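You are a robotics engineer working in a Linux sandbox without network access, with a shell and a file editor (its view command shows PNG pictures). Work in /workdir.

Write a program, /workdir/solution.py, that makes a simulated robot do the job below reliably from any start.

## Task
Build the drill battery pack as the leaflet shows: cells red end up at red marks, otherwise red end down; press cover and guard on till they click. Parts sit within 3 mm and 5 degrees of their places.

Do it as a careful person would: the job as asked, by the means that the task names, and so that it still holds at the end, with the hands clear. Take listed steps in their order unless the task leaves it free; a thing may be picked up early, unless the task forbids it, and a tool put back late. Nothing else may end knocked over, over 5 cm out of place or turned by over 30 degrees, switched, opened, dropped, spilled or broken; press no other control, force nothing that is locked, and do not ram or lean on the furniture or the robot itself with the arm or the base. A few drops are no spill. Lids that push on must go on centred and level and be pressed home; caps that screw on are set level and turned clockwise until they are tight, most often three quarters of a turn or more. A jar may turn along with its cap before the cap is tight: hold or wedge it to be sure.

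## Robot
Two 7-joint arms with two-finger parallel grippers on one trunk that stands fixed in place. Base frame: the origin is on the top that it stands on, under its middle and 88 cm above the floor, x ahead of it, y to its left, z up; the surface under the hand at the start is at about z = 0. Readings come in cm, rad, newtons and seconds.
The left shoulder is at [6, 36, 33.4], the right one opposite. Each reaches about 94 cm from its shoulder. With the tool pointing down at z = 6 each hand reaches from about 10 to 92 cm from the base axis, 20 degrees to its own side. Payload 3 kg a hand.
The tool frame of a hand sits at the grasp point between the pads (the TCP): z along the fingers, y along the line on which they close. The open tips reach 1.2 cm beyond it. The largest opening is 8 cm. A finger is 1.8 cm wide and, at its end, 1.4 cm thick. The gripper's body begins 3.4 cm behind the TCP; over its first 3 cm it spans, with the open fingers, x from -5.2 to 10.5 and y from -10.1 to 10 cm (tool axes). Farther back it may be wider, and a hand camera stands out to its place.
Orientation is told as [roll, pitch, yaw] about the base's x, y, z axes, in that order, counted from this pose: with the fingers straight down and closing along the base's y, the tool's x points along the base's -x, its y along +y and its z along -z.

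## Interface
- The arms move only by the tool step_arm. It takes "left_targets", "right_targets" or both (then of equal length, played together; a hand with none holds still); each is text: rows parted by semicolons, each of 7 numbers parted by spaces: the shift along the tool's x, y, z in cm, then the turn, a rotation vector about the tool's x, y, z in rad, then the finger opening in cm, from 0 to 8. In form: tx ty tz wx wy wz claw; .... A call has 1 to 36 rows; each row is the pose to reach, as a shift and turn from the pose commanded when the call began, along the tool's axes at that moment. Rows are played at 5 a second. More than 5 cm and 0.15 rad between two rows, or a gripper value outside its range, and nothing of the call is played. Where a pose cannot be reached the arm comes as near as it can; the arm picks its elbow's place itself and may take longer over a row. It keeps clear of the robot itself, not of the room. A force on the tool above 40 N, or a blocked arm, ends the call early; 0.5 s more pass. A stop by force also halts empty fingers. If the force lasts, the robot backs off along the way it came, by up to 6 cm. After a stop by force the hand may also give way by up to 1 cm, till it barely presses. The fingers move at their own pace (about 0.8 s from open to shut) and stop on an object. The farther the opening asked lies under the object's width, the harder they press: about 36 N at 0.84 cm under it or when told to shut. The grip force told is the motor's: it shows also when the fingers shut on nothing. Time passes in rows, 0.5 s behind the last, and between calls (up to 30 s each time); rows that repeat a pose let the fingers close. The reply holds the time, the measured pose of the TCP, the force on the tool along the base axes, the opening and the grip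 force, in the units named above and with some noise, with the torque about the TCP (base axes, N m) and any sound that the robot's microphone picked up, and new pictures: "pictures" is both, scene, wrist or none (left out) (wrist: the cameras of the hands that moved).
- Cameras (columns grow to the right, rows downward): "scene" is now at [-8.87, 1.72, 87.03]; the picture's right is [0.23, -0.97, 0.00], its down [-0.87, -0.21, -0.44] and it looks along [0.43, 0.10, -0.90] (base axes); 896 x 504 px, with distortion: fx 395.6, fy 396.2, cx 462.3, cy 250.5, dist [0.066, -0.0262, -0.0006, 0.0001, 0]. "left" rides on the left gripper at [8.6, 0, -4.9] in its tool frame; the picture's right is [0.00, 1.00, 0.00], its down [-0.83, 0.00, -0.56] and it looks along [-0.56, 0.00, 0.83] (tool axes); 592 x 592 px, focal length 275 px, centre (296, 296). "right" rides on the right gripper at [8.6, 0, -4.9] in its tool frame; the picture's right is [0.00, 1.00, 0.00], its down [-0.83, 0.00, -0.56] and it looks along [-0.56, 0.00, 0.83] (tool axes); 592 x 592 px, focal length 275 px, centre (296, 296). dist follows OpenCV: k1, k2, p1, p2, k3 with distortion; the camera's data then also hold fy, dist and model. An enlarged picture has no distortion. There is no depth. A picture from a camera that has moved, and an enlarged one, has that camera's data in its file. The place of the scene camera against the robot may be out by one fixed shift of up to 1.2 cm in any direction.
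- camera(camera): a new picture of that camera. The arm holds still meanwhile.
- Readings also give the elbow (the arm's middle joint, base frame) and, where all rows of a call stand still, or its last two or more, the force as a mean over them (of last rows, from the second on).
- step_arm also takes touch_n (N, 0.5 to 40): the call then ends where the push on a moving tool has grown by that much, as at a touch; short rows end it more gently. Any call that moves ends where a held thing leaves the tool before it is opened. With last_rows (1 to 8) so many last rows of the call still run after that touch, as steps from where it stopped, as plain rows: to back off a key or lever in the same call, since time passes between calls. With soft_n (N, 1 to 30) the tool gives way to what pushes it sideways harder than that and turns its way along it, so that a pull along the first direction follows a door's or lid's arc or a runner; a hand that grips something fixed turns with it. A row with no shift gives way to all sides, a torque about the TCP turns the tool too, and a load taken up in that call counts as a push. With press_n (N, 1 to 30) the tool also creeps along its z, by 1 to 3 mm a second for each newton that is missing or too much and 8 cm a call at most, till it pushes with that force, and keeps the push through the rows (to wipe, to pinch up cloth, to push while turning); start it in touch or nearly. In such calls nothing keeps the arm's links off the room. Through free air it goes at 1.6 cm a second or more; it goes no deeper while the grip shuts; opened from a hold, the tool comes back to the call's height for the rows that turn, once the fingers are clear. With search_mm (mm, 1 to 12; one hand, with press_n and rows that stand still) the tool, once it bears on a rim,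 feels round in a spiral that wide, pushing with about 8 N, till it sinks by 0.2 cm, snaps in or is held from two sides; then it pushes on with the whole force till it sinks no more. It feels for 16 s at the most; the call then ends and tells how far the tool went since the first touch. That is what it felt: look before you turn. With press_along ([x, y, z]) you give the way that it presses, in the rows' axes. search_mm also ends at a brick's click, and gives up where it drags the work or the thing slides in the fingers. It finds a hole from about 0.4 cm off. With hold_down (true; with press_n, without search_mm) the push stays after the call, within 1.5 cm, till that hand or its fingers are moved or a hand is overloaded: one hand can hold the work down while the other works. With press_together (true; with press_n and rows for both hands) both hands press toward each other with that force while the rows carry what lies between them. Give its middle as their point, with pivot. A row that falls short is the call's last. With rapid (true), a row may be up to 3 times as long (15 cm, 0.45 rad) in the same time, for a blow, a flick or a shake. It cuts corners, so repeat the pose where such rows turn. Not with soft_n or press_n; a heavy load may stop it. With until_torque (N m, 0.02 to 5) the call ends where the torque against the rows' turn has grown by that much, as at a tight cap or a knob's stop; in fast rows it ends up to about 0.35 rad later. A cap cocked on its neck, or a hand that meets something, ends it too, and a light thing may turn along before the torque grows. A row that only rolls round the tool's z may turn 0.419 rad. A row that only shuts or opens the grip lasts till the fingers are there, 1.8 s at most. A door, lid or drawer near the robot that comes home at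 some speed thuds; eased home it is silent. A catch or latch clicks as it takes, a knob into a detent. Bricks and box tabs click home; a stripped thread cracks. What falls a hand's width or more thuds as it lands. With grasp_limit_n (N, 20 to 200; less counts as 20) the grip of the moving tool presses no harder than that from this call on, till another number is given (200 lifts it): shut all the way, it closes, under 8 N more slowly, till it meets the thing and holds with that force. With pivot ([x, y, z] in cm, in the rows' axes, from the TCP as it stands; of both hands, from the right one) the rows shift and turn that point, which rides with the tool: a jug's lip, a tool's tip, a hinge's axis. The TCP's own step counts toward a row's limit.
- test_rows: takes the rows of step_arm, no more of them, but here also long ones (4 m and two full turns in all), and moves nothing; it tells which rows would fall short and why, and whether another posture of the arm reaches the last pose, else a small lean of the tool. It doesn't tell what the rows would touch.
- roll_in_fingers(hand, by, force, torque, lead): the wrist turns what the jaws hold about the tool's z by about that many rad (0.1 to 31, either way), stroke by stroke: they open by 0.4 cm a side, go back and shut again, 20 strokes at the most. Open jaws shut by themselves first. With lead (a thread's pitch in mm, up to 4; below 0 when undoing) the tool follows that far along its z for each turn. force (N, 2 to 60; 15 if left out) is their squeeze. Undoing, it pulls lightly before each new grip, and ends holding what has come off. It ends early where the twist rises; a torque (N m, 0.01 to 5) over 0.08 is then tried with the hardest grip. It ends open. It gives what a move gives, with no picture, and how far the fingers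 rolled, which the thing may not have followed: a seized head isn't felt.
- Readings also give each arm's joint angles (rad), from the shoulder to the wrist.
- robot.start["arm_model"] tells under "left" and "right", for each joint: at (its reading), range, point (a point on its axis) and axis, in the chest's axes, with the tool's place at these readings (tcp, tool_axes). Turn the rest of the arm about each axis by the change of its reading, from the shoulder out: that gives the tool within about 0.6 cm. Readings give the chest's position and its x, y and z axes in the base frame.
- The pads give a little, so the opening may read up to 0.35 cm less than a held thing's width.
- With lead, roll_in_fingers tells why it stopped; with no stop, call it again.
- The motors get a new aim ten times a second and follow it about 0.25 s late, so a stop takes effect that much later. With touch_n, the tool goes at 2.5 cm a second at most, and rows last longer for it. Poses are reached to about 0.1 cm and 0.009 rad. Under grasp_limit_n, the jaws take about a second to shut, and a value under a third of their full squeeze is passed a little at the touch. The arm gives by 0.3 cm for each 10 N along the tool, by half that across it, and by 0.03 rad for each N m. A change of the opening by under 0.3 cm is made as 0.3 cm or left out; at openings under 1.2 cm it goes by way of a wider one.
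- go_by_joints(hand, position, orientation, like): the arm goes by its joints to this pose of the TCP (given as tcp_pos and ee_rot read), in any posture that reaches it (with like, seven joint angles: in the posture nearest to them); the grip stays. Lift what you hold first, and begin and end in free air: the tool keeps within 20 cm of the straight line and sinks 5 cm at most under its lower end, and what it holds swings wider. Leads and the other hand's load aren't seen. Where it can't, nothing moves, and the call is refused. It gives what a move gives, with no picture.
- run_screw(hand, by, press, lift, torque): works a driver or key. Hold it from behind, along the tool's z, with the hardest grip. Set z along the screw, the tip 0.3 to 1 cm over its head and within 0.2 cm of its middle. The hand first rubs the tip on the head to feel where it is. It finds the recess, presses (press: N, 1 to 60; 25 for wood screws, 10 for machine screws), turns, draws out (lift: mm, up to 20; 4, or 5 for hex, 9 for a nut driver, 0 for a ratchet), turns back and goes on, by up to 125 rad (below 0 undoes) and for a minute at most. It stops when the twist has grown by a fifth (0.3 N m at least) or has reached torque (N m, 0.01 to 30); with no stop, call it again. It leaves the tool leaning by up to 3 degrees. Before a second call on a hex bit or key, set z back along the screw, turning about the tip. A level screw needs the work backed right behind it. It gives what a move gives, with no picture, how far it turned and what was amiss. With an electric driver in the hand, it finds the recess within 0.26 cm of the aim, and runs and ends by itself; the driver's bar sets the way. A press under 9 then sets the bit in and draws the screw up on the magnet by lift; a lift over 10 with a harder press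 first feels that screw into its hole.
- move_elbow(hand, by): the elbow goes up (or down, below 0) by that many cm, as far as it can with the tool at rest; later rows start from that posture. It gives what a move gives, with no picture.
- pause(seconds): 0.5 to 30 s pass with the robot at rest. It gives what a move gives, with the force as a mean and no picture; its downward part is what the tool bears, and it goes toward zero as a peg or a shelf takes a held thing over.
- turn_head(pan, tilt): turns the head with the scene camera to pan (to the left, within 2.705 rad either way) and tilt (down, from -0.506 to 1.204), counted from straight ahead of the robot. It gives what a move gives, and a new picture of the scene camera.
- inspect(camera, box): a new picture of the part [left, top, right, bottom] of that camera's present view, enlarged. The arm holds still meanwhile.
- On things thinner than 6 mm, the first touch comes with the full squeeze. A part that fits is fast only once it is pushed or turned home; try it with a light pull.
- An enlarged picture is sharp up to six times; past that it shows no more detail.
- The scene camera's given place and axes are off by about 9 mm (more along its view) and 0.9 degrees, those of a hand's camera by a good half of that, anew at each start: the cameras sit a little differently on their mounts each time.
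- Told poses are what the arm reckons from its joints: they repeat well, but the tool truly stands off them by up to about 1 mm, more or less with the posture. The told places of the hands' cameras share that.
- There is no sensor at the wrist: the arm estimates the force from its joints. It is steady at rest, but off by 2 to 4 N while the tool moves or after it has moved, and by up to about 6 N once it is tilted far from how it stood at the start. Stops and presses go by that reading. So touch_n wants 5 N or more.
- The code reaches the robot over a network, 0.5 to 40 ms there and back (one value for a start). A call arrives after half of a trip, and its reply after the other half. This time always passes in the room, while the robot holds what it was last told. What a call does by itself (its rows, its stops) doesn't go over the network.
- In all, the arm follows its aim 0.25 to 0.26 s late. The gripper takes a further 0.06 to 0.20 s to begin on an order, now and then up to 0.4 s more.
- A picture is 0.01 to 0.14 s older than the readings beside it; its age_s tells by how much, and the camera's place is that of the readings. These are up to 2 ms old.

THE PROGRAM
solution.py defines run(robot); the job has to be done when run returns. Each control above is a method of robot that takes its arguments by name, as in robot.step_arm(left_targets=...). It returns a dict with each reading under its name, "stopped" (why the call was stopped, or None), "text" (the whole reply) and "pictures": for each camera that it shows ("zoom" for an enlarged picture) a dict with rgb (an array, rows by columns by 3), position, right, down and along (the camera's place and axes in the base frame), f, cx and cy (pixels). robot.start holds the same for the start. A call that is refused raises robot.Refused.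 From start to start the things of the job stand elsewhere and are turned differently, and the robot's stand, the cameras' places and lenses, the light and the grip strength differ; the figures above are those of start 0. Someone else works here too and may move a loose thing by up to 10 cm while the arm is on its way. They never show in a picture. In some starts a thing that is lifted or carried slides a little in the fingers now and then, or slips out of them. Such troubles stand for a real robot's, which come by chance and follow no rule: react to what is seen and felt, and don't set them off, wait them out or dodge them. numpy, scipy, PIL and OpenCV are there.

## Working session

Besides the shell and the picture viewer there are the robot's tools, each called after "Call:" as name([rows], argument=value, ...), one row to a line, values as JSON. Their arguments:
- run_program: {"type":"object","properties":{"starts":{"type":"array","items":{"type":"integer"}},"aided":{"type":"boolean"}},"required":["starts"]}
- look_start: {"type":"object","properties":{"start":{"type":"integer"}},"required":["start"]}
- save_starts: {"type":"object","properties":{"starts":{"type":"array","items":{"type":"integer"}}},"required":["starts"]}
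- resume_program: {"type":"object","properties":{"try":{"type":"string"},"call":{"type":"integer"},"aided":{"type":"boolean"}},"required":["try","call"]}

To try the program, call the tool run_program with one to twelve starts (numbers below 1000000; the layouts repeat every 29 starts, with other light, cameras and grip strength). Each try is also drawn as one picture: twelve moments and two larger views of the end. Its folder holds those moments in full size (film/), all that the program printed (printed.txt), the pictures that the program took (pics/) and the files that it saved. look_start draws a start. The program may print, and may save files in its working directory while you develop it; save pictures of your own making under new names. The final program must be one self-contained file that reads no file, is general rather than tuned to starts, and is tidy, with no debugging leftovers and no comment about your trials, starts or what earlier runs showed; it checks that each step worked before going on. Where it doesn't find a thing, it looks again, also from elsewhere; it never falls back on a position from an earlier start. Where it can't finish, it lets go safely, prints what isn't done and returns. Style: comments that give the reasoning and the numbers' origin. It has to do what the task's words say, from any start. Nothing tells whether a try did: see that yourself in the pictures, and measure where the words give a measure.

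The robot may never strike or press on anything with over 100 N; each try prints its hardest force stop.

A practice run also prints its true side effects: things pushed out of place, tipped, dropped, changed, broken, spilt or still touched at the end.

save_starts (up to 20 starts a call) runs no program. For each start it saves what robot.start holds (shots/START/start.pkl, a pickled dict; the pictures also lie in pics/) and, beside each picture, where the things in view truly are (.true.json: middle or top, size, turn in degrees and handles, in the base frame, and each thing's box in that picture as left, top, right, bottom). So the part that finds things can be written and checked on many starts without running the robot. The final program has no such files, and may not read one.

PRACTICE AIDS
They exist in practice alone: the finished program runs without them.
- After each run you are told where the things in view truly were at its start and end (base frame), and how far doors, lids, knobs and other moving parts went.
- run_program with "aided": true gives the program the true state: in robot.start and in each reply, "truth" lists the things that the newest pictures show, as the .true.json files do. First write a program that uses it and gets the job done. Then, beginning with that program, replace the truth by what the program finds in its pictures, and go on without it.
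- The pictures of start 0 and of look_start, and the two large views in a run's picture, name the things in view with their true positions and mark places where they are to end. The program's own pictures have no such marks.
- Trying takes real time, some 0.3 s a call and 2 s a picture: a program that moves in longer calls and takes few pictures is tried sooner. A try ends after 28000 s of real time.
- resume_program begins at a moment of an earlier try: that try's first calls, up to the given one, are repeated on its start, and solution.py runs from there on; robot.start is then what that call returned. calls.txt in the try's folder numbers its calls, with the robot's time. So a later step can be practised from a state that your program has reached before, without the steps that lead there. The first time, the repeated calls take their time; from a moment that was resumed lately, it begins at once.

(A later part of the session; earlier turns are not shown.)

```bash
cd /workdir && cat src/d_arm.py src/e_plan.py
```

```text
# ---------------------------------------------------------------- the arms

LINK_SKIN = 6.5 * unit(block((-1, 1), (-1, 1), (-1, -0.01), 0.7))   # the links are about 13 cm thick
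HAND_TOP = np.array([(0, 0, -20.7)])                # where the last axis passes the wrist, in the tool frame


def hanging(tool):
    return tool[..., 2, 2] < -0.6


def spins(axis, angles):
    return Rotation.from_rotvec(np.outer(np.nan_to_num(angles), axis))


def angle_about(axis, start, end):
    """The angle about an axis from one direction to another."""
    return np.arctan2(np.cross(start, end) @ axis, (start * end).sum(-1) - (start @ axis) * (end @ axis))


def two_turns(outer, inner, start, end, flip):
    """The angles about two square axes that bring start to end; flip picks one of two answers."""
    a, b = end @ outer, start @ inner
    c = flip * np.sqrt((end ** 2).sum(-1) - a ** 2 - b ** 2)
    halfway = a[..., None] * outer + np.asarray(b)[..., None] * inner + c[..., None] * np.cross(outer, inner)
    return angle_about(outer, halfway, end), angle_about(inner, start, halfway)


class Arm:
    """One arm: its kinematics, its moves and its camera."""

    def __init__(self, robot, side):
        self.robot, self.side, self.camera = robot, side, Camera()
        model = robot.start['arm_model'][side]
        chest = pose(robot.start['chest position'], np.array(robot.start['chest axes']).T)
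        self.rest, (self.low, self.high) = np.array(model['at']), np.array(model['range']).T
        self.pivots, self.axes = apply(chest, model['point']), unit(np.array(model['axis']) @ chest[:3, :3].T)
        self.rest_tool = chest @ pose(model['tcp'], Rotation.from_matrix(np.array(model['tool_axes']).T).as_matrix())
        self.flange = apply(inverse(self.rest_tool), self.pivots[6])    # in the tool frame
        self.clicks = 0                                 # how many the microphone has heard in this arm's moves
        self.note(robot.start)
        self.aim, self.grip = self.tool, 8.0
        self.load = self.hold = self.first_hold = None  # the part in the fingers, how they hold it and how they took it
        self.case, self.parked = None, False            # the case's pose as this arm has measured it

    def note(self, reply):
        side = self.side
        self.tool = pose(reply[side + '_tcp_pos'], Rotation.from_euler('xyz', reply[side + '_ee_rot']).as_matrix() @ DOWN)
        self.joints, self.opening = np.array(reply[side + '_joint angles']), reply[side + '_opening']
        self.reply = reply
        self.clicks += any(line.startswith('heard') and ('snap' in line or 'click' in line) for line in reply['text'].split('\n'))

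    # -- kinematics

    def forward(self, joints):
        """Tool poses, joint pivots and joint axes for a batch of postures."""
        count = len(joints)
        spin, move = np.tile(np.eye(3), (count, 1, 1)), np.zeros((count, 3))
        pivots, axes = np.zeros((count, 7, 3)), np.zeros((count, 7, 3))
        for k, (pivot, axis) in enumerate(zip(self.pivots, self.axes)):
            pivots[:, k], axes[:, k] = spin @ pivot + move, spin @ axis
            spin = spin @ Rotation.from_rotvec(np.outer(joints[:, k] - self.rest[k], axis)).as_matrix()
            move = pivots[:, k] - spin @ pivot
        tools = np.tile(np.eye(4), (count, 1, 1))
        tools[:, :3, :3], tools[:, :3, 3] = spin @ self.rest_tool[:3, :3], spin @ self.rest_tool[:3, 3] + move
        return tools, pivots, axes

    def postures(self, goal):
        """All postures that reach a pose, in closed form, for every 0.04 rad of the last joint.

        Axes 1 to 3 meet in the shoulder and axes 5 and 6 in the wrist. So the distance between
        the two gives joint 4, the shoulder's bearing from the hand gives 5 and 6, and the turn
        that is left gives 1 to 3.
        """
        axes, (shoulder, elbow, wrist, flange) = self.axes, self.pivots[[0, 3, 4, 6]]
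        change = goal @ inverse(self.rest_tool)
        q7 = np.tile(np.arange(self.low[6], self.high[6], 0.04) - self.rest[6], 4)
        flips = np.repeat([[1, 1], [1, -1], [-1, 1], [-1, -1]], len(q7) // 4, axis=0).T
        seen = spins(axes[6], q7).apply(apply(inverse(change), shoulder) - flange) + flange - wrist
        upper, lower = shoulder - elbow, wrist - elbow
        with np.errstate(invalid='ignore'):             # NaN marks what is out of reach
            bend = np.arccos((upper @ upper + lower @ lower - (seen ** 2).sum(1)) / (2 * length(upper) * length(lower)))
            now = angle_about(axes[3], upper, lower) % (2 * PI)
            q4 = 2 * PI - bend - now
            q5, q6 = two_turns(axes[4], axes[5], seen, spins(axes[3], -q4).apply(upper) - lower, flips[0])
            left = Rotation.from_matrix(change[:3, :3]) * (
                spins(axes[3], q4) * spins(axes[4], q5) * spins(axes[5], q6) * spins(axes[6], q7)).inv()
            q1, q2 = two_turns(axes[0], axes[1], axes[2], left.apply(axes[2]), flips[1])
            q3 = angle_about(axes[2], axes[1], ((spins(axes[0], q1) * spins(axes[1], q2)).inv() * left).apply(axes[1]))
            joints = (np.c_[q1, q2, q3, q4, q5, q6, q7] + self.rest - self.low) % (2 * PI) + self.low
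            joints = joints[((joints > self.low + 0.04) & (joints < self.high - 0.04)).all(1)]
        # With the upper arm twisted round, swings go wide. With the wrist twisted round beyond a
        # hanging hand, the robot would soon meet its own body.
        return joints[(abs(joints[:, 2]) < 2.1) & ((abs(joints[:, 4]) < 1.6) | ~hanging(goal))]

    def strain(self, joints):
        """How far postures are from easy ones.

        Easy means elbow up, not stretched out, and 0.3 rad of room to every stop, for closer to
        a stop the arm starts to swing its elbow on its own.
        """
        _, q2, q3, q4, q5, _, _ = joints.T
        crowded = np.maximum(0.3 - np.minimum(self.high - joints, joints - self.low), 0)
        return ((1.5 * np.sin(q2) * np.sin(q3)) ** 2 + (0.8 * q3) ** 2 + (0.4 * q5) ** 2
                + (5 * np.maximum(1.1 - q4, 0)) ** 2 + ((8 * crowded) ** 2).sum(-1))

    def crowding(self, tools):
        """The costs of poses of the tool near an arm's base, where the robot keeps the hand off.

        By test_rows, the top of a hanging hand stays 29 from the axis of its own base and the rest
        of it 10. From the other base the forearm stays 22.5 and the hand 13. Each bound costs about 4.
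        """
        own, other = self.pivots[0, :2], self.pivots[0, :2] * (1, -1)
        hand, top = apply_all(tools, HAND_POINTS)[..., :2], apply_all(tools, HAND_TOP)[..., :2]
        forearm = own + np.linspace(0.7, 1, 7)[:, None] * (top - own)
        gaps = np.array([np.linalg.norm(points - base, axis=2).min(1)
                         for points, base in ((top, own), (hand, own), (forearm, other), (hand, other))]).T
        costs = np.maximum(2 - (gaps - (29, 10, 22.5, 13)) / (1.5, 0.75, 1, 1), 0) ** 2
        return costs.sum(1) * hanging(tools)

    def porch(self, tool):
        """A low pose moved out to 24 from the nearer base, where the hand can rise past that arm's shoulder."""
        away = (tool[:3, 3] - abs(self.pivots[0]) * (1, np.sign(tool[1, 3]), 1)) * (1, 1, 0)
        return shift(*unit(away) * max(24 - length(away), 0)) @ tool if tool[2, 3] < 24 else tool

    def posture(self, goal, near=None, chart=None):
        """The easiest posture for a pose, near a given one and clear of what the chart shows, or None."""
        choice = self.postures(goal)
        choice = choice[np.argsort(self.strain(choice) + (0 if near is None else 3 * ((choice - near) ** 2).sum(1)))[:30]]
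        if chart and len(choice):
            choice = choice[chart.room(self.link_points(choice)) > 1]
        return choice[0] if len(choice) else None

    def link_points(self, joints):
        """Points under and beside the wrist and the forearm, for a batch of postures."""
        _, pivots, axes = self.forward(joints)
        elbow, wrist, flange = pivots[:, 3], pivots[:, 4], pivots[:, 6]
        middles = [flange, wrist, wrist + 6 * axes[:, 5], wrist - 6 * axes[:, 5]] + [wrist + k * (elbow - wrist) for k in (0.25, 0.5)]
        return (np.stack(middles, 1)[:, :, None] + LINK_SKIN).reshape(len(joints), -1, 3)

    # -- moves

    def rows(self, goals, pace, hold=0):
        """Rows along straight lines through the goals, pace cm a row at most."""
        poses, last = [], self.aim
        for goal in goals:
            way = between(last, goal)
            count = max(1, int(np.ceil(max(length(way[:3]) / pace, length(way[3:]) / 0.13))))
            poses += [last @ step(way * (k + 1) / count) for k in range(count)]
            last = goal
        return poses + [last] * hold

    def text(self, poses):
        return {self.side + '_targets': ';'.join(' '.join('%.4f' % v for v in (*between(self.aim, row), self.grip))
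                                                 for row in poses)}

    def can_glide(self, *goals):
        return 'fall short' not in self.robot.test_rows(**self.text(goals))['text']

    def glide(self, *goals, pace=3.0, hold=0, **options):
        """Straight moves. Returns whether the tool got there without a stop."""
        poses = self.rows(goals, pace, hold)
        for first in range(0, len(poses), 36):
            part = poses[first:first + 36]
            self.note(self.robot.step_arm(**self.text(part), **options))
            arrived = not self.reply['stopped'] and 'out of reach' not in self.reply['text']
            # Rows count from the commanded pose, which is only known while the tool follows it.
            lag = between(part[-1], self.tool)
            self.aim = part[-1] if arrived and length(lag[:3]) < 0.2 and length(lag[3:]) < 0.015 else self.tool
            if not arrived:
                return False
        return True

    def push(self, force, rows, **options):
        """Presses straight down for so many rows."""
        self.note(self.robot.step_arm(**self.text([self.aim] * rows), press_n=force,
                                      press_along=(-self.aim[2, :3]).tolist(), **options))
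        self.aim = self.tool

        self.grip = opening
        self.glide(self.aim, hold=1)

    def raise_elbow(self):
        self.note(self.robot.move_elbow(hand=self.side, by=30))
        self.aim = self.tool

    def swing(self, goal, joints):
        """A move by joints. Returns whether the tool got there, or None if the robot refused the move."""
        axes = goal[:3, :3] @ DOWN
        yaw = heading(axes)
        level = turn(z=-yaw)[:3, :3] @ axes
        angles = np.arctan2(-level[1, 2], level[1, 1]), np.arctan2(-level[2, 0], level[0, 0]), yaw
        try:
            self.note(self.robot.go_by_joints(hand=self.side, position=goal[:3, 3].tolist(), like=joints.tolist(),
                                              orientation=[float(angle) for angle in angles]))
        except self.robot.Refused:
            return None
        arrived = length(between(goal, self.tool)[:3]) < 0.3 and not self.reply['stopped']
        self.aim = goal if arrived else self.tool
        return arrived

    def look(self, points=None):
        """A picture: the whole view, or enlarged to just hold these points."""
        if points is None:
            picture = self.robot.camera(camera=self.side)['pictures'][self.side]
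        else:
            whole = self.robot.start['pictures'][self.side]
            size = whole['rgb'].shape[0]
            spots = View(whole, self.tool, self.opening, self.camera).project(points)
            half = int(np.clip(np.ptp(spots, axis=0).max() / 2 + 5, size / 8, size / 2))
            x, y = np.clip((spots.min(0) + spots.max(0)) / 2, half, size - half).astype(int).tolist()
            picture = self.robot.inspect(camera=self.side, box=[x - half, y - half, x + half, y + half])['pictures']['zoom']
        return self.view(picture)

    def view(self, picture):
        # The camera's told axes have more digits than the tool's, so they give the tool's turn.
        axes = Rotation.from_matrix(np.array([picture['right'], picture['down'], picture['along']]).T).as_matrix()
        return View(picture, pose(self.tool[:3, 3], axes @ CAMERA_AXES.T), self.opening, self.camera)


# ---------------------------------------------------------------- planning

# A way to hold a part: its pose in the tool frame, its width between the pads, how much wider the
# fingers open to take it, and a cost.
Hold = namedtuple('Hold', 'frame width gap cost')
Hold.opening = property(lambda hold: min(hold.width + hold.gap, 8))
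# A pose of one arm for taking or leaving a part.
Stand = namedtuple('Stand', 'cost arm hold tool joints')
NOWHERE = Stand(np.inf, None, None, None, None)
# Which part to move, and the stands at which that begins and ends.
Route = namedtuple('Route', 'cost part pick place')

CELL_GRIP = 2.2                     # room for the fingertips along a cell: half its length, and less than stands out of a pocket
# Gaps. With the narrow one a finger fits between the two rows of cells, the loose one spans the
# guard's diagonal, and the full one opens the hand all the way.
NARROW, WIDE, LOOSE, FULL = 0.6, 1.4, 2.6, 8
PITCHES = (0, 0.25, -0.25, -0.35, 0.45, -0.45, -0.53, 0.65, 0.75)
# Costs for keeping none, one, two, ... of the chart's margins.
FINGER_COSTS = np.array([np.inf, 1.5, 0.6, 0.1, 0, 0])
HAND_COSTS = np.array([np.inf, 6, 3, 1, 0.3, 0])
HANDOVER_COST, DETOUR_COST, WORST_COST = 2.5, 3, 30
SHOVE_COST = 20                     # a shoved part may turn instead of moving, so any cheaper route goes first
# A finger that pushes a part starts this far short of it. A shove moves it by once or twice the width of the box on the hand.
RUN_UP, SHOVES = 0.5, (3.5, 7.0)


def tip_depth(pitch):
    """How far the fingertips' lowest edge lies under the TCP, with 0.25 to spare."""
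    return TIP * np.cos(pitch) + 0.9 * abs(np.sin(pitch)) + 0.25


def cell_hold(red_free, lean=0.0, offset=0.0, grip=CELL_GRIP):
    """A cell held by one end; the other end leans this far from the tool's z, away from the camera."""
    frame = turn(y=-lean) @ shift(offset, 0, CELL_HALF - grip + tip_depth(lean)) @ turn(x=0 if red_free else PI)
    return Hold(frame, 2 * CELL_R, WIDE, 0.0)


def holds(part):
    """The ways to hold a part as it lies. Leaning gains reach and room; a deep grip outlasts a slide."""
    if part.kind == 'cell' and part.upright:
        ways = [cell_hold(part.frame[2, 2] < 0, lean)._replace(cost=4 * lean ** 2 + 2 * (lean < 0))
                for lean in (0, 0.25, -0.2, 0.45, 0.65)]
    elif part.kind == 'cell':
        ways = [cell_hold(red_free, PI / 2 - pitch, tip_depth(pitch) - CELL_R + rise, grip)
                ._replace(cost=2 * pitch ** 2 + 4 * rise + 2 * (CELL_GRIP - grip))
                for pitch, rise, grip, red_free in product((0, 0.15, 0.25, 0.32, 0.36, 0.4, 0.44, 0.6, 0.8), (0, 0.3),
                                                           (CELL_GRIP, 1.9, 1.6), (False, True))]
    else:
        x, half, _, low, high, _ = SHAPES[part.kind][-1]    # the tower, the chimney or the guard itself
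        rises = (0, 0.35, 0.6) if part.kind == 'guard' else (0,)
        ways = [Hold(inverse(tool_pose((x, 0, max(high - 2, low + tip_depth(pitch)) + rise), quarter * PI / 2, pitch)),
                     2 * half[1 - quarter % 2], WIDE, 4 * pitch ** 2 + 4 * rise)
                for pitch, rise, quarter in product(PITCHES, rises, range(4))]
    extra = {NARROW: 3, LOOSE: 3, FULL: 4} if part.kind == 'guard' or part.kind == 'cell' and not part.upright else {NARROW: 3}
    return ways + [way._replace(gap=gap, cost=way.cost + cost) for gap, cost in extra.items() for way in ways]


def spun(frame, count):
    return [frame @ turn(z=2 * PI * k / count) for k in range(count)]


def alike(part, hold):
    """The poses as which a part can be taken from above with this hold, and their costs.

    A cell looks the same in many. And fingers that are wide apart may come down askew or off to
    one side, where the hand has more room, since they turn and sweep a light part as they close.
    """
    ways = [(part.frame, 0)]
    if part.kind == 'cell' and part.upright:
        ways = [(frame, 0) for frame in spun(part.frame, 24)]
    elif part.kind == 'cell':
        level = part.frame @ turn(z=np.arctan2(-part.frame[2, 1], -part.frame[2, 0]))   # its x points down
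        ways = ([(level @ turn(x=yaw), 6 * yaw ** 2) for yaw in (0.2, -0.2, 0.4, -0.4)] if hold.gap == LOOSE else
                [(level @ turn(z=roll), 0) for roll in (0, 0.08, -0.08)])
    elif part.kind == 'guard' and hold.gap >= LOOSE:    # far askew, it would jam on two corners and spring out later
        level = shift(*apply(part.frame, (0, 0, GUARD_TOP / 2))) @ shift(z=-GUARD_TOP / 2)
        ways = [(level @ turn(z=heading(part.frame) + yaw), 24 * yaw ** 2) for yaw in np.linspace(-0.6, 0.6, 13)]
    if hold.gap == FULL:
        aside = ((hold.opening - hold.width) / 2 - RUN_UP) * hold.frame[1, :3]          # along the tool's y
        ways = [(frame @ shift(*share * aside), cost) for frame, cost in ways for share in (0.6, -0.6, 1, -1)]
    return zip(*ways)


def stand_costs(tools, opening, chart):
    """The costs of poses of the tool for coming close to things."""
    return (FINGER_COSTS[chart.room(apply_all(tools, finger_points(opening)), 0)]
            + HAND_COSTS[chart.room(apply_all(tools, HAND_POINTS))])


def lift_costs(part, hold, frames, chart):
    """The costs of raising a part from these poses, for it or the shut fingers may be under something."""
    top = apply(part.frame, skin(part.kind, 0.8))[:, 2].max()
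    points = apply_all(np.array(frames), np.r_[skin(part.kind, 0.8), apply(inverse(hold.frame), finger_points(hold.width))])
    points[..., 2] = np.maximum(points[..., 2], top + 0.5)      # just over the part, which is in the chart too
    return FINGER_COSTS[chart.room(points, 0)]


def best_stand(arm, hold, frames, opening, chart, limit=WORST_COST, avoid=(), extras=0):
    """The cheapest clear and reachable pose with the held part at one of the frames, which may cost extras.

    Room is quick to look up and postures are slow to find, so the search goes in the order of
    room and ends where no later pose can gain 0.4 on the best one.
    """
    tools = np.reshape(frames, (-1, 4, 4)) @ inverse(hold.frame)
    span = np.linalg.norm(apply_all(tools, arm.flange[None])[:, 0] - arm.pivots[0], axis=1)
    possible = (span < 86) & (tools[:, 2, 2] < 0.9)     # stretched out, the arm spans 86 to its flange
    tools, span = tools[possible], span[possible]
    if not len(tools):
        return NOWHERE
    costs = (stand_costs(tools, opening, chart) + arm.crowding(tools) + np.broadcast_to(extras, possible.shape)[possible]
             + 4 * np.maximum(tools[:, 2, 2], 0)                                # pointing up, the wrist hangs low
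             + 0.1 * (1 - tools[:, :3, 0] @ arm.aim[:3, 0]))                    # a short turn is quicker
    for side, tried in avoid:                           # after a failure, another turn of the hand, and then the other arm
        if side == arm.side:
            costs += 5 * (np.linalg.norm((tools - tried) * (5, 5, 5, 1), axis=(1, 2)) < 2.5)
            costs += 2 * (np.linalg.norm(tools[:, :3, 3] - tried[:3, 3], axis=1) < 4)
    best = NOWHERE
    for k in np.argsort(costs + 0.01 * abs(span - 50)):
        if costs[k] + 0.4 > min(best.cost, limit):
            break
        joints = arm.posture(tools[k], chart=chart)
        if joints is None:
            continue
        # Close to the shoulder, the way straight up can be harder on the arm than the pose itself.
        line = [joints]
        for rise, tool in ((7, tools[k]), (14, tools[k]), (25, arm.porch(tools[k]))) if span[k] < 35 else ():
            line.append(None if line[-1] is None else arm.posture(shift(z=rise) @ tool, line[-1]))
        cost = costs[k] + (np.inf if line[-1] is None else arm.strain(np.array(line)).max())
        if cost < min(best.cost, limit):
            best = Stand(cost, arm, hold, tools[k], joints)
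    return best


def other_end(hold):
    """How the second hand holds a cell that it has taken by the free end."""
    return cell_hold(hold.frame[:3, 2] @ hold.frame[:3, 3] < 0)


def best_route(arms, scene, parts, goals, avoid, limit=WORST_COST, exact=True):
    """The cheapest route of one of the parts to one of the goals, or None.

    If the two stands are of different arms, the part is a cell and changes hands in between.
    """
    chart, best, places = Chart(scene), None, {}

    def place_for(arm, hold):
        key = arm.side, hold.frame.round(3).tobytes()
        if key not in places:
            places[key] = best_stand(arm, hold, goals, hold.width + NARROW / 2, chart)
        return places[key]

    def serves(part, hold):
        # The guard is too small to show its lean in the fingers, so for the pack it is taken level and square.
        return not exact or part.kind != 'guard' or part.frame[2, 2] > 0.997 and hold.gap < LOOSE

    parts = sorted(parts, key=lambda part: length(part.frame[:2, 3] - scene.case[:2, 3]))
    options = [(hold.cost + HANDOVER_COST * (giver is not taker), part, hold, giver, taker)
               for part in parts for hold in holds(part) for giver, taker in product(arms, arms)
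               if serves(part, hold) and (giver is taker or part.kind == 'cell')]
    for cost, part, hold, giver, taker in sorted(options, key=lambda option: option[0]):
        if cost + 0.4 > limit:
            break
        place = place_for(taker, hold if giver is taker else other_end(hold))
        cost += place.cost
        if cost + 0.4 < limit:
            frames, extras = alike(part, hold)
            pick = best_stand(giver, hold, frames, hold.opening, chart, limit - cost, avoid,
                              extras + lift_costs(part, hold, frames, chart))
            if pick.arm:
                limit = cost + pick.cost
                best = Route(limit, part, pick, place)
    return best


def shoves(arms, scene, part, avoid):
    """The stands from which one finger of the open hand can push a part aside, each with the way it goes.

    The hand is then off to one side, and higher than in a grip, the more so as it rolls onto that
    finger. So it keeps clear of what hangs over the part.
    """
    if part.kind == 'guard':
        ways = spun(shift(*apply(part.frame, (0, 0, GUARD_TOP / 2))) @ turn(z=heading(scene.case)), 12)
    elif part.kind == 'cell' and not part.upright:      # it rolls across its axis
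        ways = spun(shift(*part.frame[:3, 3]) @ turn(z=np.arctan2(part.frame[1, 2], part.frame[0, 2])), 2)
    else:
        return []
    chart, found = Chart(scene, [part]), []
    for way in ways:                                    # the push goes along its y
        body = apply(inverse(way) @ part.frame, skin(part.kind, 0.8))
        # The fingertip's lowest corner pushes, best low down and at the part's middle. A finger's
        # face lies 4 from the hand's middle, and its back 5.4.
        options = list(product((0, 0.8, -0.8), (-0.5, -0.15, 0.2), ((4, 0), (4, 0.3), (-5.4, 0)), (0, PI), PITCHES))
        tools = np.array([way @ shift(x, body[:, 1].min() - RUN_UP, z) @ turn(x=roll) @ tool_pose((0, face, 0), yaw, pitch)
                          @ shift(0.9 * np.sign(pitch), 0, -TIP) for x, z, (face, roll), yaw, pitch in options])
        costs, worst = np.array([0.5 * abs(x) + z + 0.5 + 2 * roll for x, z, (_, roll), _, _ in options]), 0
        for distance in np.arange(0, RUN_UP + max(SHOVES) + 0.1, 0.5):
            moved = shift(*distance * way[:3, 1])
            worst = np.maximum(worst, stand_costs(moved @ tools, 8, chart))
            if distance - RUN_UP in SHOVES and chart.room(apply(moved @ way, 0.5 * body), 0):     # the part needs room too
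                easy = tools[costs + worst < (costs + worst).min() + 0.5]
                stand = min((best_stand(arm, Hold(np.eye(4), 8, 0, 0), easy, 8, chart, avoid=avoid) for arm in arms),
                            key=lambda each: each.cost)
                if stand.arm:
                    found.append((stand._replace(cost=max(stand.cost, (costs + worst).min())), (distance - RUN_UP) * way[:3, 1]))
    return found


def meetings(giver, taker, chart):
    """Pairs of stands, the easiest first, at which the taker has the free end of the giver's cell."""
    hold = other_end(giver.hold)
    body = cKDTree(apply(inverse(giver.hold.frame), HAND_POINTS))
    rolls = [roll for roll in (0, PI)                   # the fingers stay parallel and the hands 1.5 cm apart
             if body.query(apply(turn(z=roll) @ inverse(hold.frame), HAND_POINTS))[0].min() > 1.5]
    # The cell's free end points across to the taker's side, midway between the two arms.
    across = np.sign(taker.pivots[0, 1]) * np.sign(giver.hold.frame[:3, 2] @ giver.hold.frame[:3, 3])
    found = []
    for slope, slant, (x, z) in product((0, 0.5, -0.5), (0, 0.5, -0.5), ((38, 30), (34, 32))):
        if sum(give.cost + take.cost < 2.5 for give, take in found) > 3:
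            break
        for frame in spun(shift(x, 0, z) @ turn(z=slant) @ turn(x=slope - across * PI / 2), 8):
            give = best_stand(giver, giver.hold, [frame], 4, chart, 5)
            if give.arm:
                take = best_stand(taker, hold, [frame @ turn(z=roll) for roll in rolls], 4, chart, 5)
                if take.arm:
                    found.append((give, take))
    return sorted(found, key=lambda pair: pair[0].cost + pair[1].cost)


def free_spots(arms, scene, part, lying=False):
    """Poses for a part on level wood, where a hand can take it again, turned this way or that."""
    chart = Chart(scene, [part])
    grid = apply(at_height(scene.case, 0), block((-40, 44), (-6, 22), (0, 0), 1.5))
    axes = turn(z=heading(scene.case))
    half = np.add(SHAPES[part.kind][0][1], 0.5 if part.kind in ('plate', 'cover') else 1.3)
    plan = grid[:, None] + apply(axes, block((-half[0], half[0]), (-half[1], half[1]), (0.3, 0.3), 0.8))
    on_board = scene.inside(BOARD, plan)
    grid[:, 2] = BOARD_TOP * on_board.any(1)
    plan[..., 2] += grid[:, 2:]
    grid = grid[(chart.room(plan, 0) > 1) & (on_board.all(1) == on_board.any(1))]
    turns = [np.array([shift(*spot) for spot in grid]) @ way @ tool_pose((0, 0, tip_depth(0))) for way in spun(axes, 4)]
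    costs = np.minimum([stand_costs(tools, 5, chart) + np.min([arm.crowding(tools) for arm in arms], 0) for tools in turns], 3)
    costs = 3 * costs.min(0) + costs.sum(0) + np.linalg.norm(grid[:, :2] - (36, 5), axis=1) / 15    # midway between the arms
    spots = []
    for spot in grid[np.argsort(costs)]:
        if len(spots) < 4 and all(length(spot - other) > 5 for other in spots):
            spots.append(spot)
    if part.kind == 'cell':
        rests = [shift(z=CELL_HALF), shift(z=CELL_HALF) @ turn(x=PI)] + [shift(z=CELL_R) @ turn(y=PI / 2)] * lying
        return [frame @ rest for spot in spots for frame in spun(shift(*spot), 8) for rest in rests]
    return [frame for spot in spots for frame in spun(shift(*spot) @ axes, 4 if part.kind == 'guard' else 2)]
```

```bash
cd /workdir && cat src/c_scene.py
```

```text
# ---------------------------------------------------------------- finding the parts

CORNER, EXTENT = np.array([4.0, -46.0]), np.array([60.0, 116.0])    # the stretch of bench that the arms work on
COUNTS = {'cover': 1, 'plate': 1, 'guard': 1, 'cell': 10}


class Part:
    def __init__(self, kind, frame):
        self.kind, self.frame = kind, frame

    @property
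    def upright(self):
        return abs(self.frame[2, 2]) > 0.97


def probes(kind, grow):
    """A few rings of points round a part's main body, this far outside its walls."""
    _, half, radius, low, high, _ = SHAPES[kind][0]
    heights = np.linspace(low + 0.2 * (high - low), high - 0.1, 2 if high - low < 2 else 3)
    return np.concatenate([rounded_box((0, 0), np.add(half, grow), max(radius + grow, 0), z, '', 0.6 * half[1])[0]
                           for z in heights])


def lays(kind):
    """The ways in which a part may rest, turned in steps; halfway up, they serve for bench and board."""
    if kind == 'cell':
        ways = [shift(z=CELL_HALF)] + [shift(z=CELL_R) @ turn(z=yaw) @ turn(y=PI / 2) for yaw in np.arange(0, PI, PI / 10)]
    else:
        ways = [turn(z=yaw) for yaw in (np.arange(0, PI / 2, PI / 10) if kind == 'guard' else np.arange(0, PI, PI / 30))]
    return [shift(z=BOARD_TOP / 2) @ way for way in ways]


def guesses(views, kind):
    """Poses, the best first, at which the part's inside has its colour in all views and its outside not."""
    grain, rise = 0.3, 0.45
    shape = tuple(int(n) for n in EXTENT / grain)
    colour, top = SHAPES[kind][0][5], SHAPES[kind][0][4] - SHAPES[kind][0][3] + BOARD_TOP
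    images = [np.dstack([view.layer(colour) * view.open_part(), view.open_part()]) for view in views]
    sums = np.array([sum(view.to_grid(image, CORNER, grain, shape, z) for view, image in zip(views, images))
                     for z in np.arange(0, top + rise, rise)])
    volume = sums[..., 0] / np.maximum(sums[..., 1], 2)     # one view alone proves nothing
    found = []
    for lay in lays(kind):
        middle = apply(lay, probes(kind, -0.3))[:, 2].mean()
        spots = np.argwhere(cv2.blur(volume[int(round(middle / rise))], (9, 9) if kind == 'plate' else (3, 3)) > 0.45)
        score = np.zeros(shape, np.float32)
        for grow, weight in ((-0.3, 1), (0.45, -0.6)):
            x, y, z = np.round(apply(lay, probes(kind, grow)) / (grain, grain, rise)).astype(int).T
            score[tuple(spots.T)] += weight * volume[np.clip(z, 0, len(volume) - 1), np.clip(spots[:, :1] + x, 0, shape[0] - 1),
                                                     np.clip(spots[:, 1:] + y, 0, shape[1] - 1)].mean(1)
        peaks = np.argwhere((score > 0.35) & (score == cv2.dilate(score, np.ones((7, 7)))))
        found += [(score[tuple(peak)], shift(*(CORNER + peak * grain)) @ lay) for peak in peaks]
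    return [frame for _, frame in sorted(found, key=lambda each: -each[0])]


def shown(views, points, colour):
    """The share of these points that have the colour, in the views that hold them."""
    values = [sample(view.layer(colour), view.project(points))[view.shows(view.project(points))] for view in views]
    return np.concatenate(values + [[0]]).mean()


def ring(radius, z):
    return rounded_box((0, 0), (radius, radius), radius, z, '')[0]


def redness(views, frame):
    """How red the end of a cell looks that its z points to."""
    return shown(views, apply(frame, ring(0.85, CELL_HALF - 0.3)), 'red')


def red_end_first(views, frame):
    """The cell's pose with z toward its red end. Of a standing cell only the upper end is sure to show."""
    other = frame @ turn(x=PI)
    return frame if redness(views, frame) > (0.4 if frame[2, 2] > 0.7 else redness(views, other)) else other


def bare_wood(view, on_board, bench, board):
    """Where a picture shows the bench or the board, given their hues.

    Shade, glare and warm sunlight only scale a hue: the bench's by 0.75 to 2.1. Paper stays under 0.7.
    """
    hue = view.hue()

    def like(reference, low, high):
        scale = hue @ reference / (reference @ reference)
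        return (scale > low) & (scale < high) & (np.linalg.norm(hue - scale[..., None] * reference, axis=2) < 0.06)

    return like(bench, 0.72, 2.1) | on_board & like(board, 0.7, 1.22)


class Scene:
    """What is known of the bench: the case, the loose parts, and a height map of all other things."""

    GRAIN = 0.15
    LEVELS = np.r_[0.25:10:0.25, 10:18.1:1]             # close together where the hand passes
    TALL = 33.0                                         # taken for what reaches the top level

    def __init__(self, case):
        self.case, self.parts = case, []
        self.packed = {}                                # the parts that are in the pack, by step
        self.shape = tuple(int(n) for n in EXTENT / self.GRAIN)
        self.places = CORNER + self.GRAIN * np.indices(self.shape).transpose(1, 2, 0)
        self.free = np.tile(self.inside(BOARD, self.places), (len(self.LEVELS), 1, 1))    # the board holds only the job
        self.hues, self.others = None, None

    def inside(self, fitting, places, margin=0.0):
        (x0, x1), (y0, y1), _ = fitting
        x, y = np.moveaxis((np.asarray(places)[..., :2] - self.case[:2, 3]) @ self.case[:2, :2], -1, 0)
        return (x > x0 - margin) & (x < x1 + margin) & (y > y0 - margin) & (y < y1 + margin)

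    def settle(self, views, kind, guess):
        """Fits a part from a rough guess. Returns the pose and the share of its outline that was found.

        The guess may be turned by a half or a quarter. Lying level is preferred to leaning.
        """
        views = [view for view in views if view.shows(view.project(guess[:3, 3]))]
        place, standing = guess[:3, 3], kind == 'cell' and abs(guess[2, 2]) > 0.7
        base = BOARD_TOP * self.inside(BOARD, place, 0.5)
        if kind != 'cell':
            levels = [shift(*place[:2], base) @ turn(z=heading(guess) + by) for by in (0, PI / 2 if kind == 'guard' else PI)]
        elif standing:
            levels = [red_end_first(views, shift(*place[:2], base + CELL_HALF))]
        else:
            along = turn(z=np.arctan2(guess[1, 2], guess[0, 2])) @ turn(y=PI / 2)
            levels = [red_end_first(views, shift(*place[:2], base + CELL_R) @ along)]
        floor = TRAY[2] + 0.3 if standing and self.inside(TRAY, place) else -9
        reaches = (0.7, 0.35, 0.2, 0.12)
        fits = [fit_part(views, kind, level, [0.5, 0.5, 0.03, 0.004, 0.004, 0.15], reaches, floor=floor) for level in levels]
        if not standing and max(share for _, share in fits) < 0.8:
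            leans = [turn(x, y) for x, y in ((0.3, 0), (-0.3, 0), (0, 0.3), (0, -0.3))] if kind == 'guard' else [np.eye(4)]
            for level, lean in product(levels, leans):
                start = shift(*place[:2], level[2, 3] - base + BOARD_TOP / 2) @ lean @ pose(axes=level[:3, :3])
                frame, share = fit_part(views, kind, start, [0.5, 0.5, 0.5, 0.15, 0.15, 0.15], reaches)
                fits.append((frame, share - 0.08))
        return max(fits, key=lambda fit: fit[1])

    def refit(self, view, part):
        """Fits a known part to one close view; what rests level keeps its height."""
        standing = part.kind == 'cell' and part.upright
        level = standing or abs(part.frame[2, 2] - (part.kind != 'cell')) < (0.03 if part.kind == 'cell' else 0.0002)
        floor = TRAY[2] + 0.3 if standing and self.inside(TRAY, part.frame[:3, 3]) else -9
        spread = [0.4, 0.4, 0.03, 0.004, 0.004, 0.1] if level else [0.4, 0.4, 0.12, 0.04, 0.04, 0.1]
        return fit_part([view], part.kind, part.frame, spread, (0.6, 0.3, 0.15, 0.1), floor=floor)

    def find(self, views, kind, count):
        """Adds up to count parts of this kind that the views show."""
        tried = [part.frame[:3, 3] for part in self.parts if part.kind == kind]
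        for guess in guesses(views, kind):
            if count == 0 or len(tried) > 25:
                break
            if any(length(guess[:2, 3] - place[:2]) < 1.9 for place in tried):
                continue
            if self.inside(JIG, guess[:3, 3], -1):      # that is the pack itself
                continue
            if kind == 'cell' and shown(views, apply(guess, probes(kind, -0.3)), 'green') < 0.04:
                continue
            frame, share = self.settle(views, kind, guess)
            tried.append(guess[:3, 3])
            if kind == 'cell' and frame[2, 2] > -0.7 and redness(views, frame) < 0.3:
                continue
            if share > (0.45 if kind == 'cell' else 0.55):  # wrong guesses score about 0.3, right ones 0.8
                self.parts.append(Part(kind, frame))
                count -= 1

    def carve(self, views):
        """Marks as free all the air that a camera has looked through, onto bare wood or a known part."""
        board = apply(at_height(self.case, BOARD_TOP), block(*BOARD[:2], (0, 0), 1))
        around = apply(at_height(self.case, 0), block(*np.add(BOARD[:2], (-6, 6)), (0, 0), 1))
        if self.hues is None:                           # most of the board, and of the strip round it, is bare
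            self.hues = [np.median(np.concatenate([sample(view.hue(), view.project(spots))[view.shows(view.project(spots))]
                                                   for view in views]), axis=0)
                         for spots in (around[~self.inside(BOARD, around, 1)], board[~self.inside(TRAY, board)])]
        for view in views:
            clear = bare_wood(view, view.region(board) > 0, *self.hues)
            for part in self.parts:
                for prism in SHAPES[part.kind]:
                    clear |= (view.region(hull_points(prism, part.frame)) > 0) & (view.layer(prism[5]) > 0.3)
            # The majority decides: specks and seams are no things, and blurred edges are no wood.
            clear = cv2.medianBlur(np.uint8(clear), 5) * np.uint8(view.open_part())
            for z, free in zip(self.LEVELS, self.free):
                free |= view.to_grid(clear, CORNER, self.GRAIN, self.shape, z) > 0
        tops = np.r_[self.TALL, self.LEVELS[:0:-1]]     # by the highest level that is filled, counted from above
        heights = np.where(self.free.all(0), 0, tops[np.argmin(self.free[::-1], axis=0)])
        # Nor are needles. What is left grows by one more grain, as blur lets each view carve a little too much.
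        self.others = cv2.dilate(cv2.erode(np.float32(heights), np.ones((5, 5))), np.ones((7, 7)))


@lru_cache(maxsize=None)
def skin(kind, gap):
    """Points all over a part's faces, about gap apart."""
    rings = []
    for x, half, radius, low, high, _ in SHAPES[kind]:
        walls = [(0, z) for z in np.linspace(low, high, int((high - low) / gap) + 2)]
        for inset, z in walls + list(product(np.arange(0, min(half), gap), (low, high))):
            rings.append(rounded_box((x, 0), np.subtract(half, inset), max(radius - inset, 0), z, '', gap)[0])
    return np.concatenate(rings)


def finger_points(opening):
    """Points on the pads and on the links that slant outward behind them, in the tool frame."""
    slant = block((-1, 1), (1.4, 1.4), (-3.4, -0.5), 0.7)
    slant[:, 1] -= 0.55 * (slant[:, 2] + 0.5)
    one = np.r_[block((-0.9, 0.9), (0, 1.4), (-0.9, TIP), 0.7), slant] + (0, opening / 2, 0)
    return np.r_[one, one * (1, -1, 1)]


# The rest of the hand, measured in the other hand's pictures and by touch: the body's underside
# and walls, the box on its back, the camera on its bracket, and the flange.
HAND_POINTS = np.concatenate(
    [block((-1.9, 1.9), (-10.1, 10.1), (-3.4, -3.4), 0.8)]
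    + [block((x, x), (-10.1, 10.1), (z, z), 1.0) for half, z in ((2.4, -5), (3.2, -8), (3.2, -10)) for x in (-half, half)]
    + [block((-5.2, -2), (-1.6, 1.6), (-4.4, -4.4), 0.8), block((-5.2, -5.2), (-1.6, 1.6), (-8, -4.4), 0.8),
       apply(pose(CAMERA_PLACE, CAMERA_AXES), block((-1.05, 1.05), (-1.05, 1.05), (-2.9, -0.7), 0.8)),
       block((3, 8), (0, 0), (-6, -6))]
    + [rounded_box((0, 0), (r, r), r, z, '', 1.5)[0] for r, z in ((4.5, -10.3), (8, -12.5), (8, -15))])


class Chart:
    """The heights of everything on the bench, widened by a few margins.

    Nothing counts as open underneath, so a pose that is clear can be reached straight from above.
    """

    MARGINS = (0.15, 0.3, 0.6, 1.2, 2.1)

    def __init__(self, scene, lifted=()):
        self.grain, heights = scene.GRAIN, scene.others.copy()
        for fitting in (BOARD, TRAY, JIG):
            heights = np.maximum(heights, np.float32(fitting[2] * scene.inside(fitting, scene.places)))
        self.shape = heights.shape
        for part in [Part('case', scene.case), *scene.packed.values(), *(part for part in scene.parts if part not in lifted)]:
            points = apply(part.frame, skin(part.kind, 0.1))
            np.maximum.at(heights.reshape(-1), self.index(points), np.float32(points[:, 2]))
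        self.layers = []
        for more in np.diff(self.MARGINS, prepend=0):
            size = 2 * int(round(more / self.grain)) + 1
            heights = cv2.dilate(heights, cv2.getStructuringElement(cv2.MORPH_ELLIPSE, (size, size)))
            self.layers.append(heights.reshape(-1))

    def index(self, points):
        cells = np.int32((points[..., :2] - CORNER) / self.grain + 0.5)
        return np.clip(cells[..., 0], 0, self.shape[0] - 1) * self.shape[1] + np.clip(cells[..., 1], 0, self.shape[1] - 1)

    def room(self, points, headroom=0.8):
        """How many of the margins each set of points keeps: sideways, and times headroom upward."""
        index = self.index(points)
        return sum((points[..., 2] - layer[index]).min(-1) > 0.1 + headroom * margin
                   for layer, margin in zip(self.layers, self.MARGINS))
```

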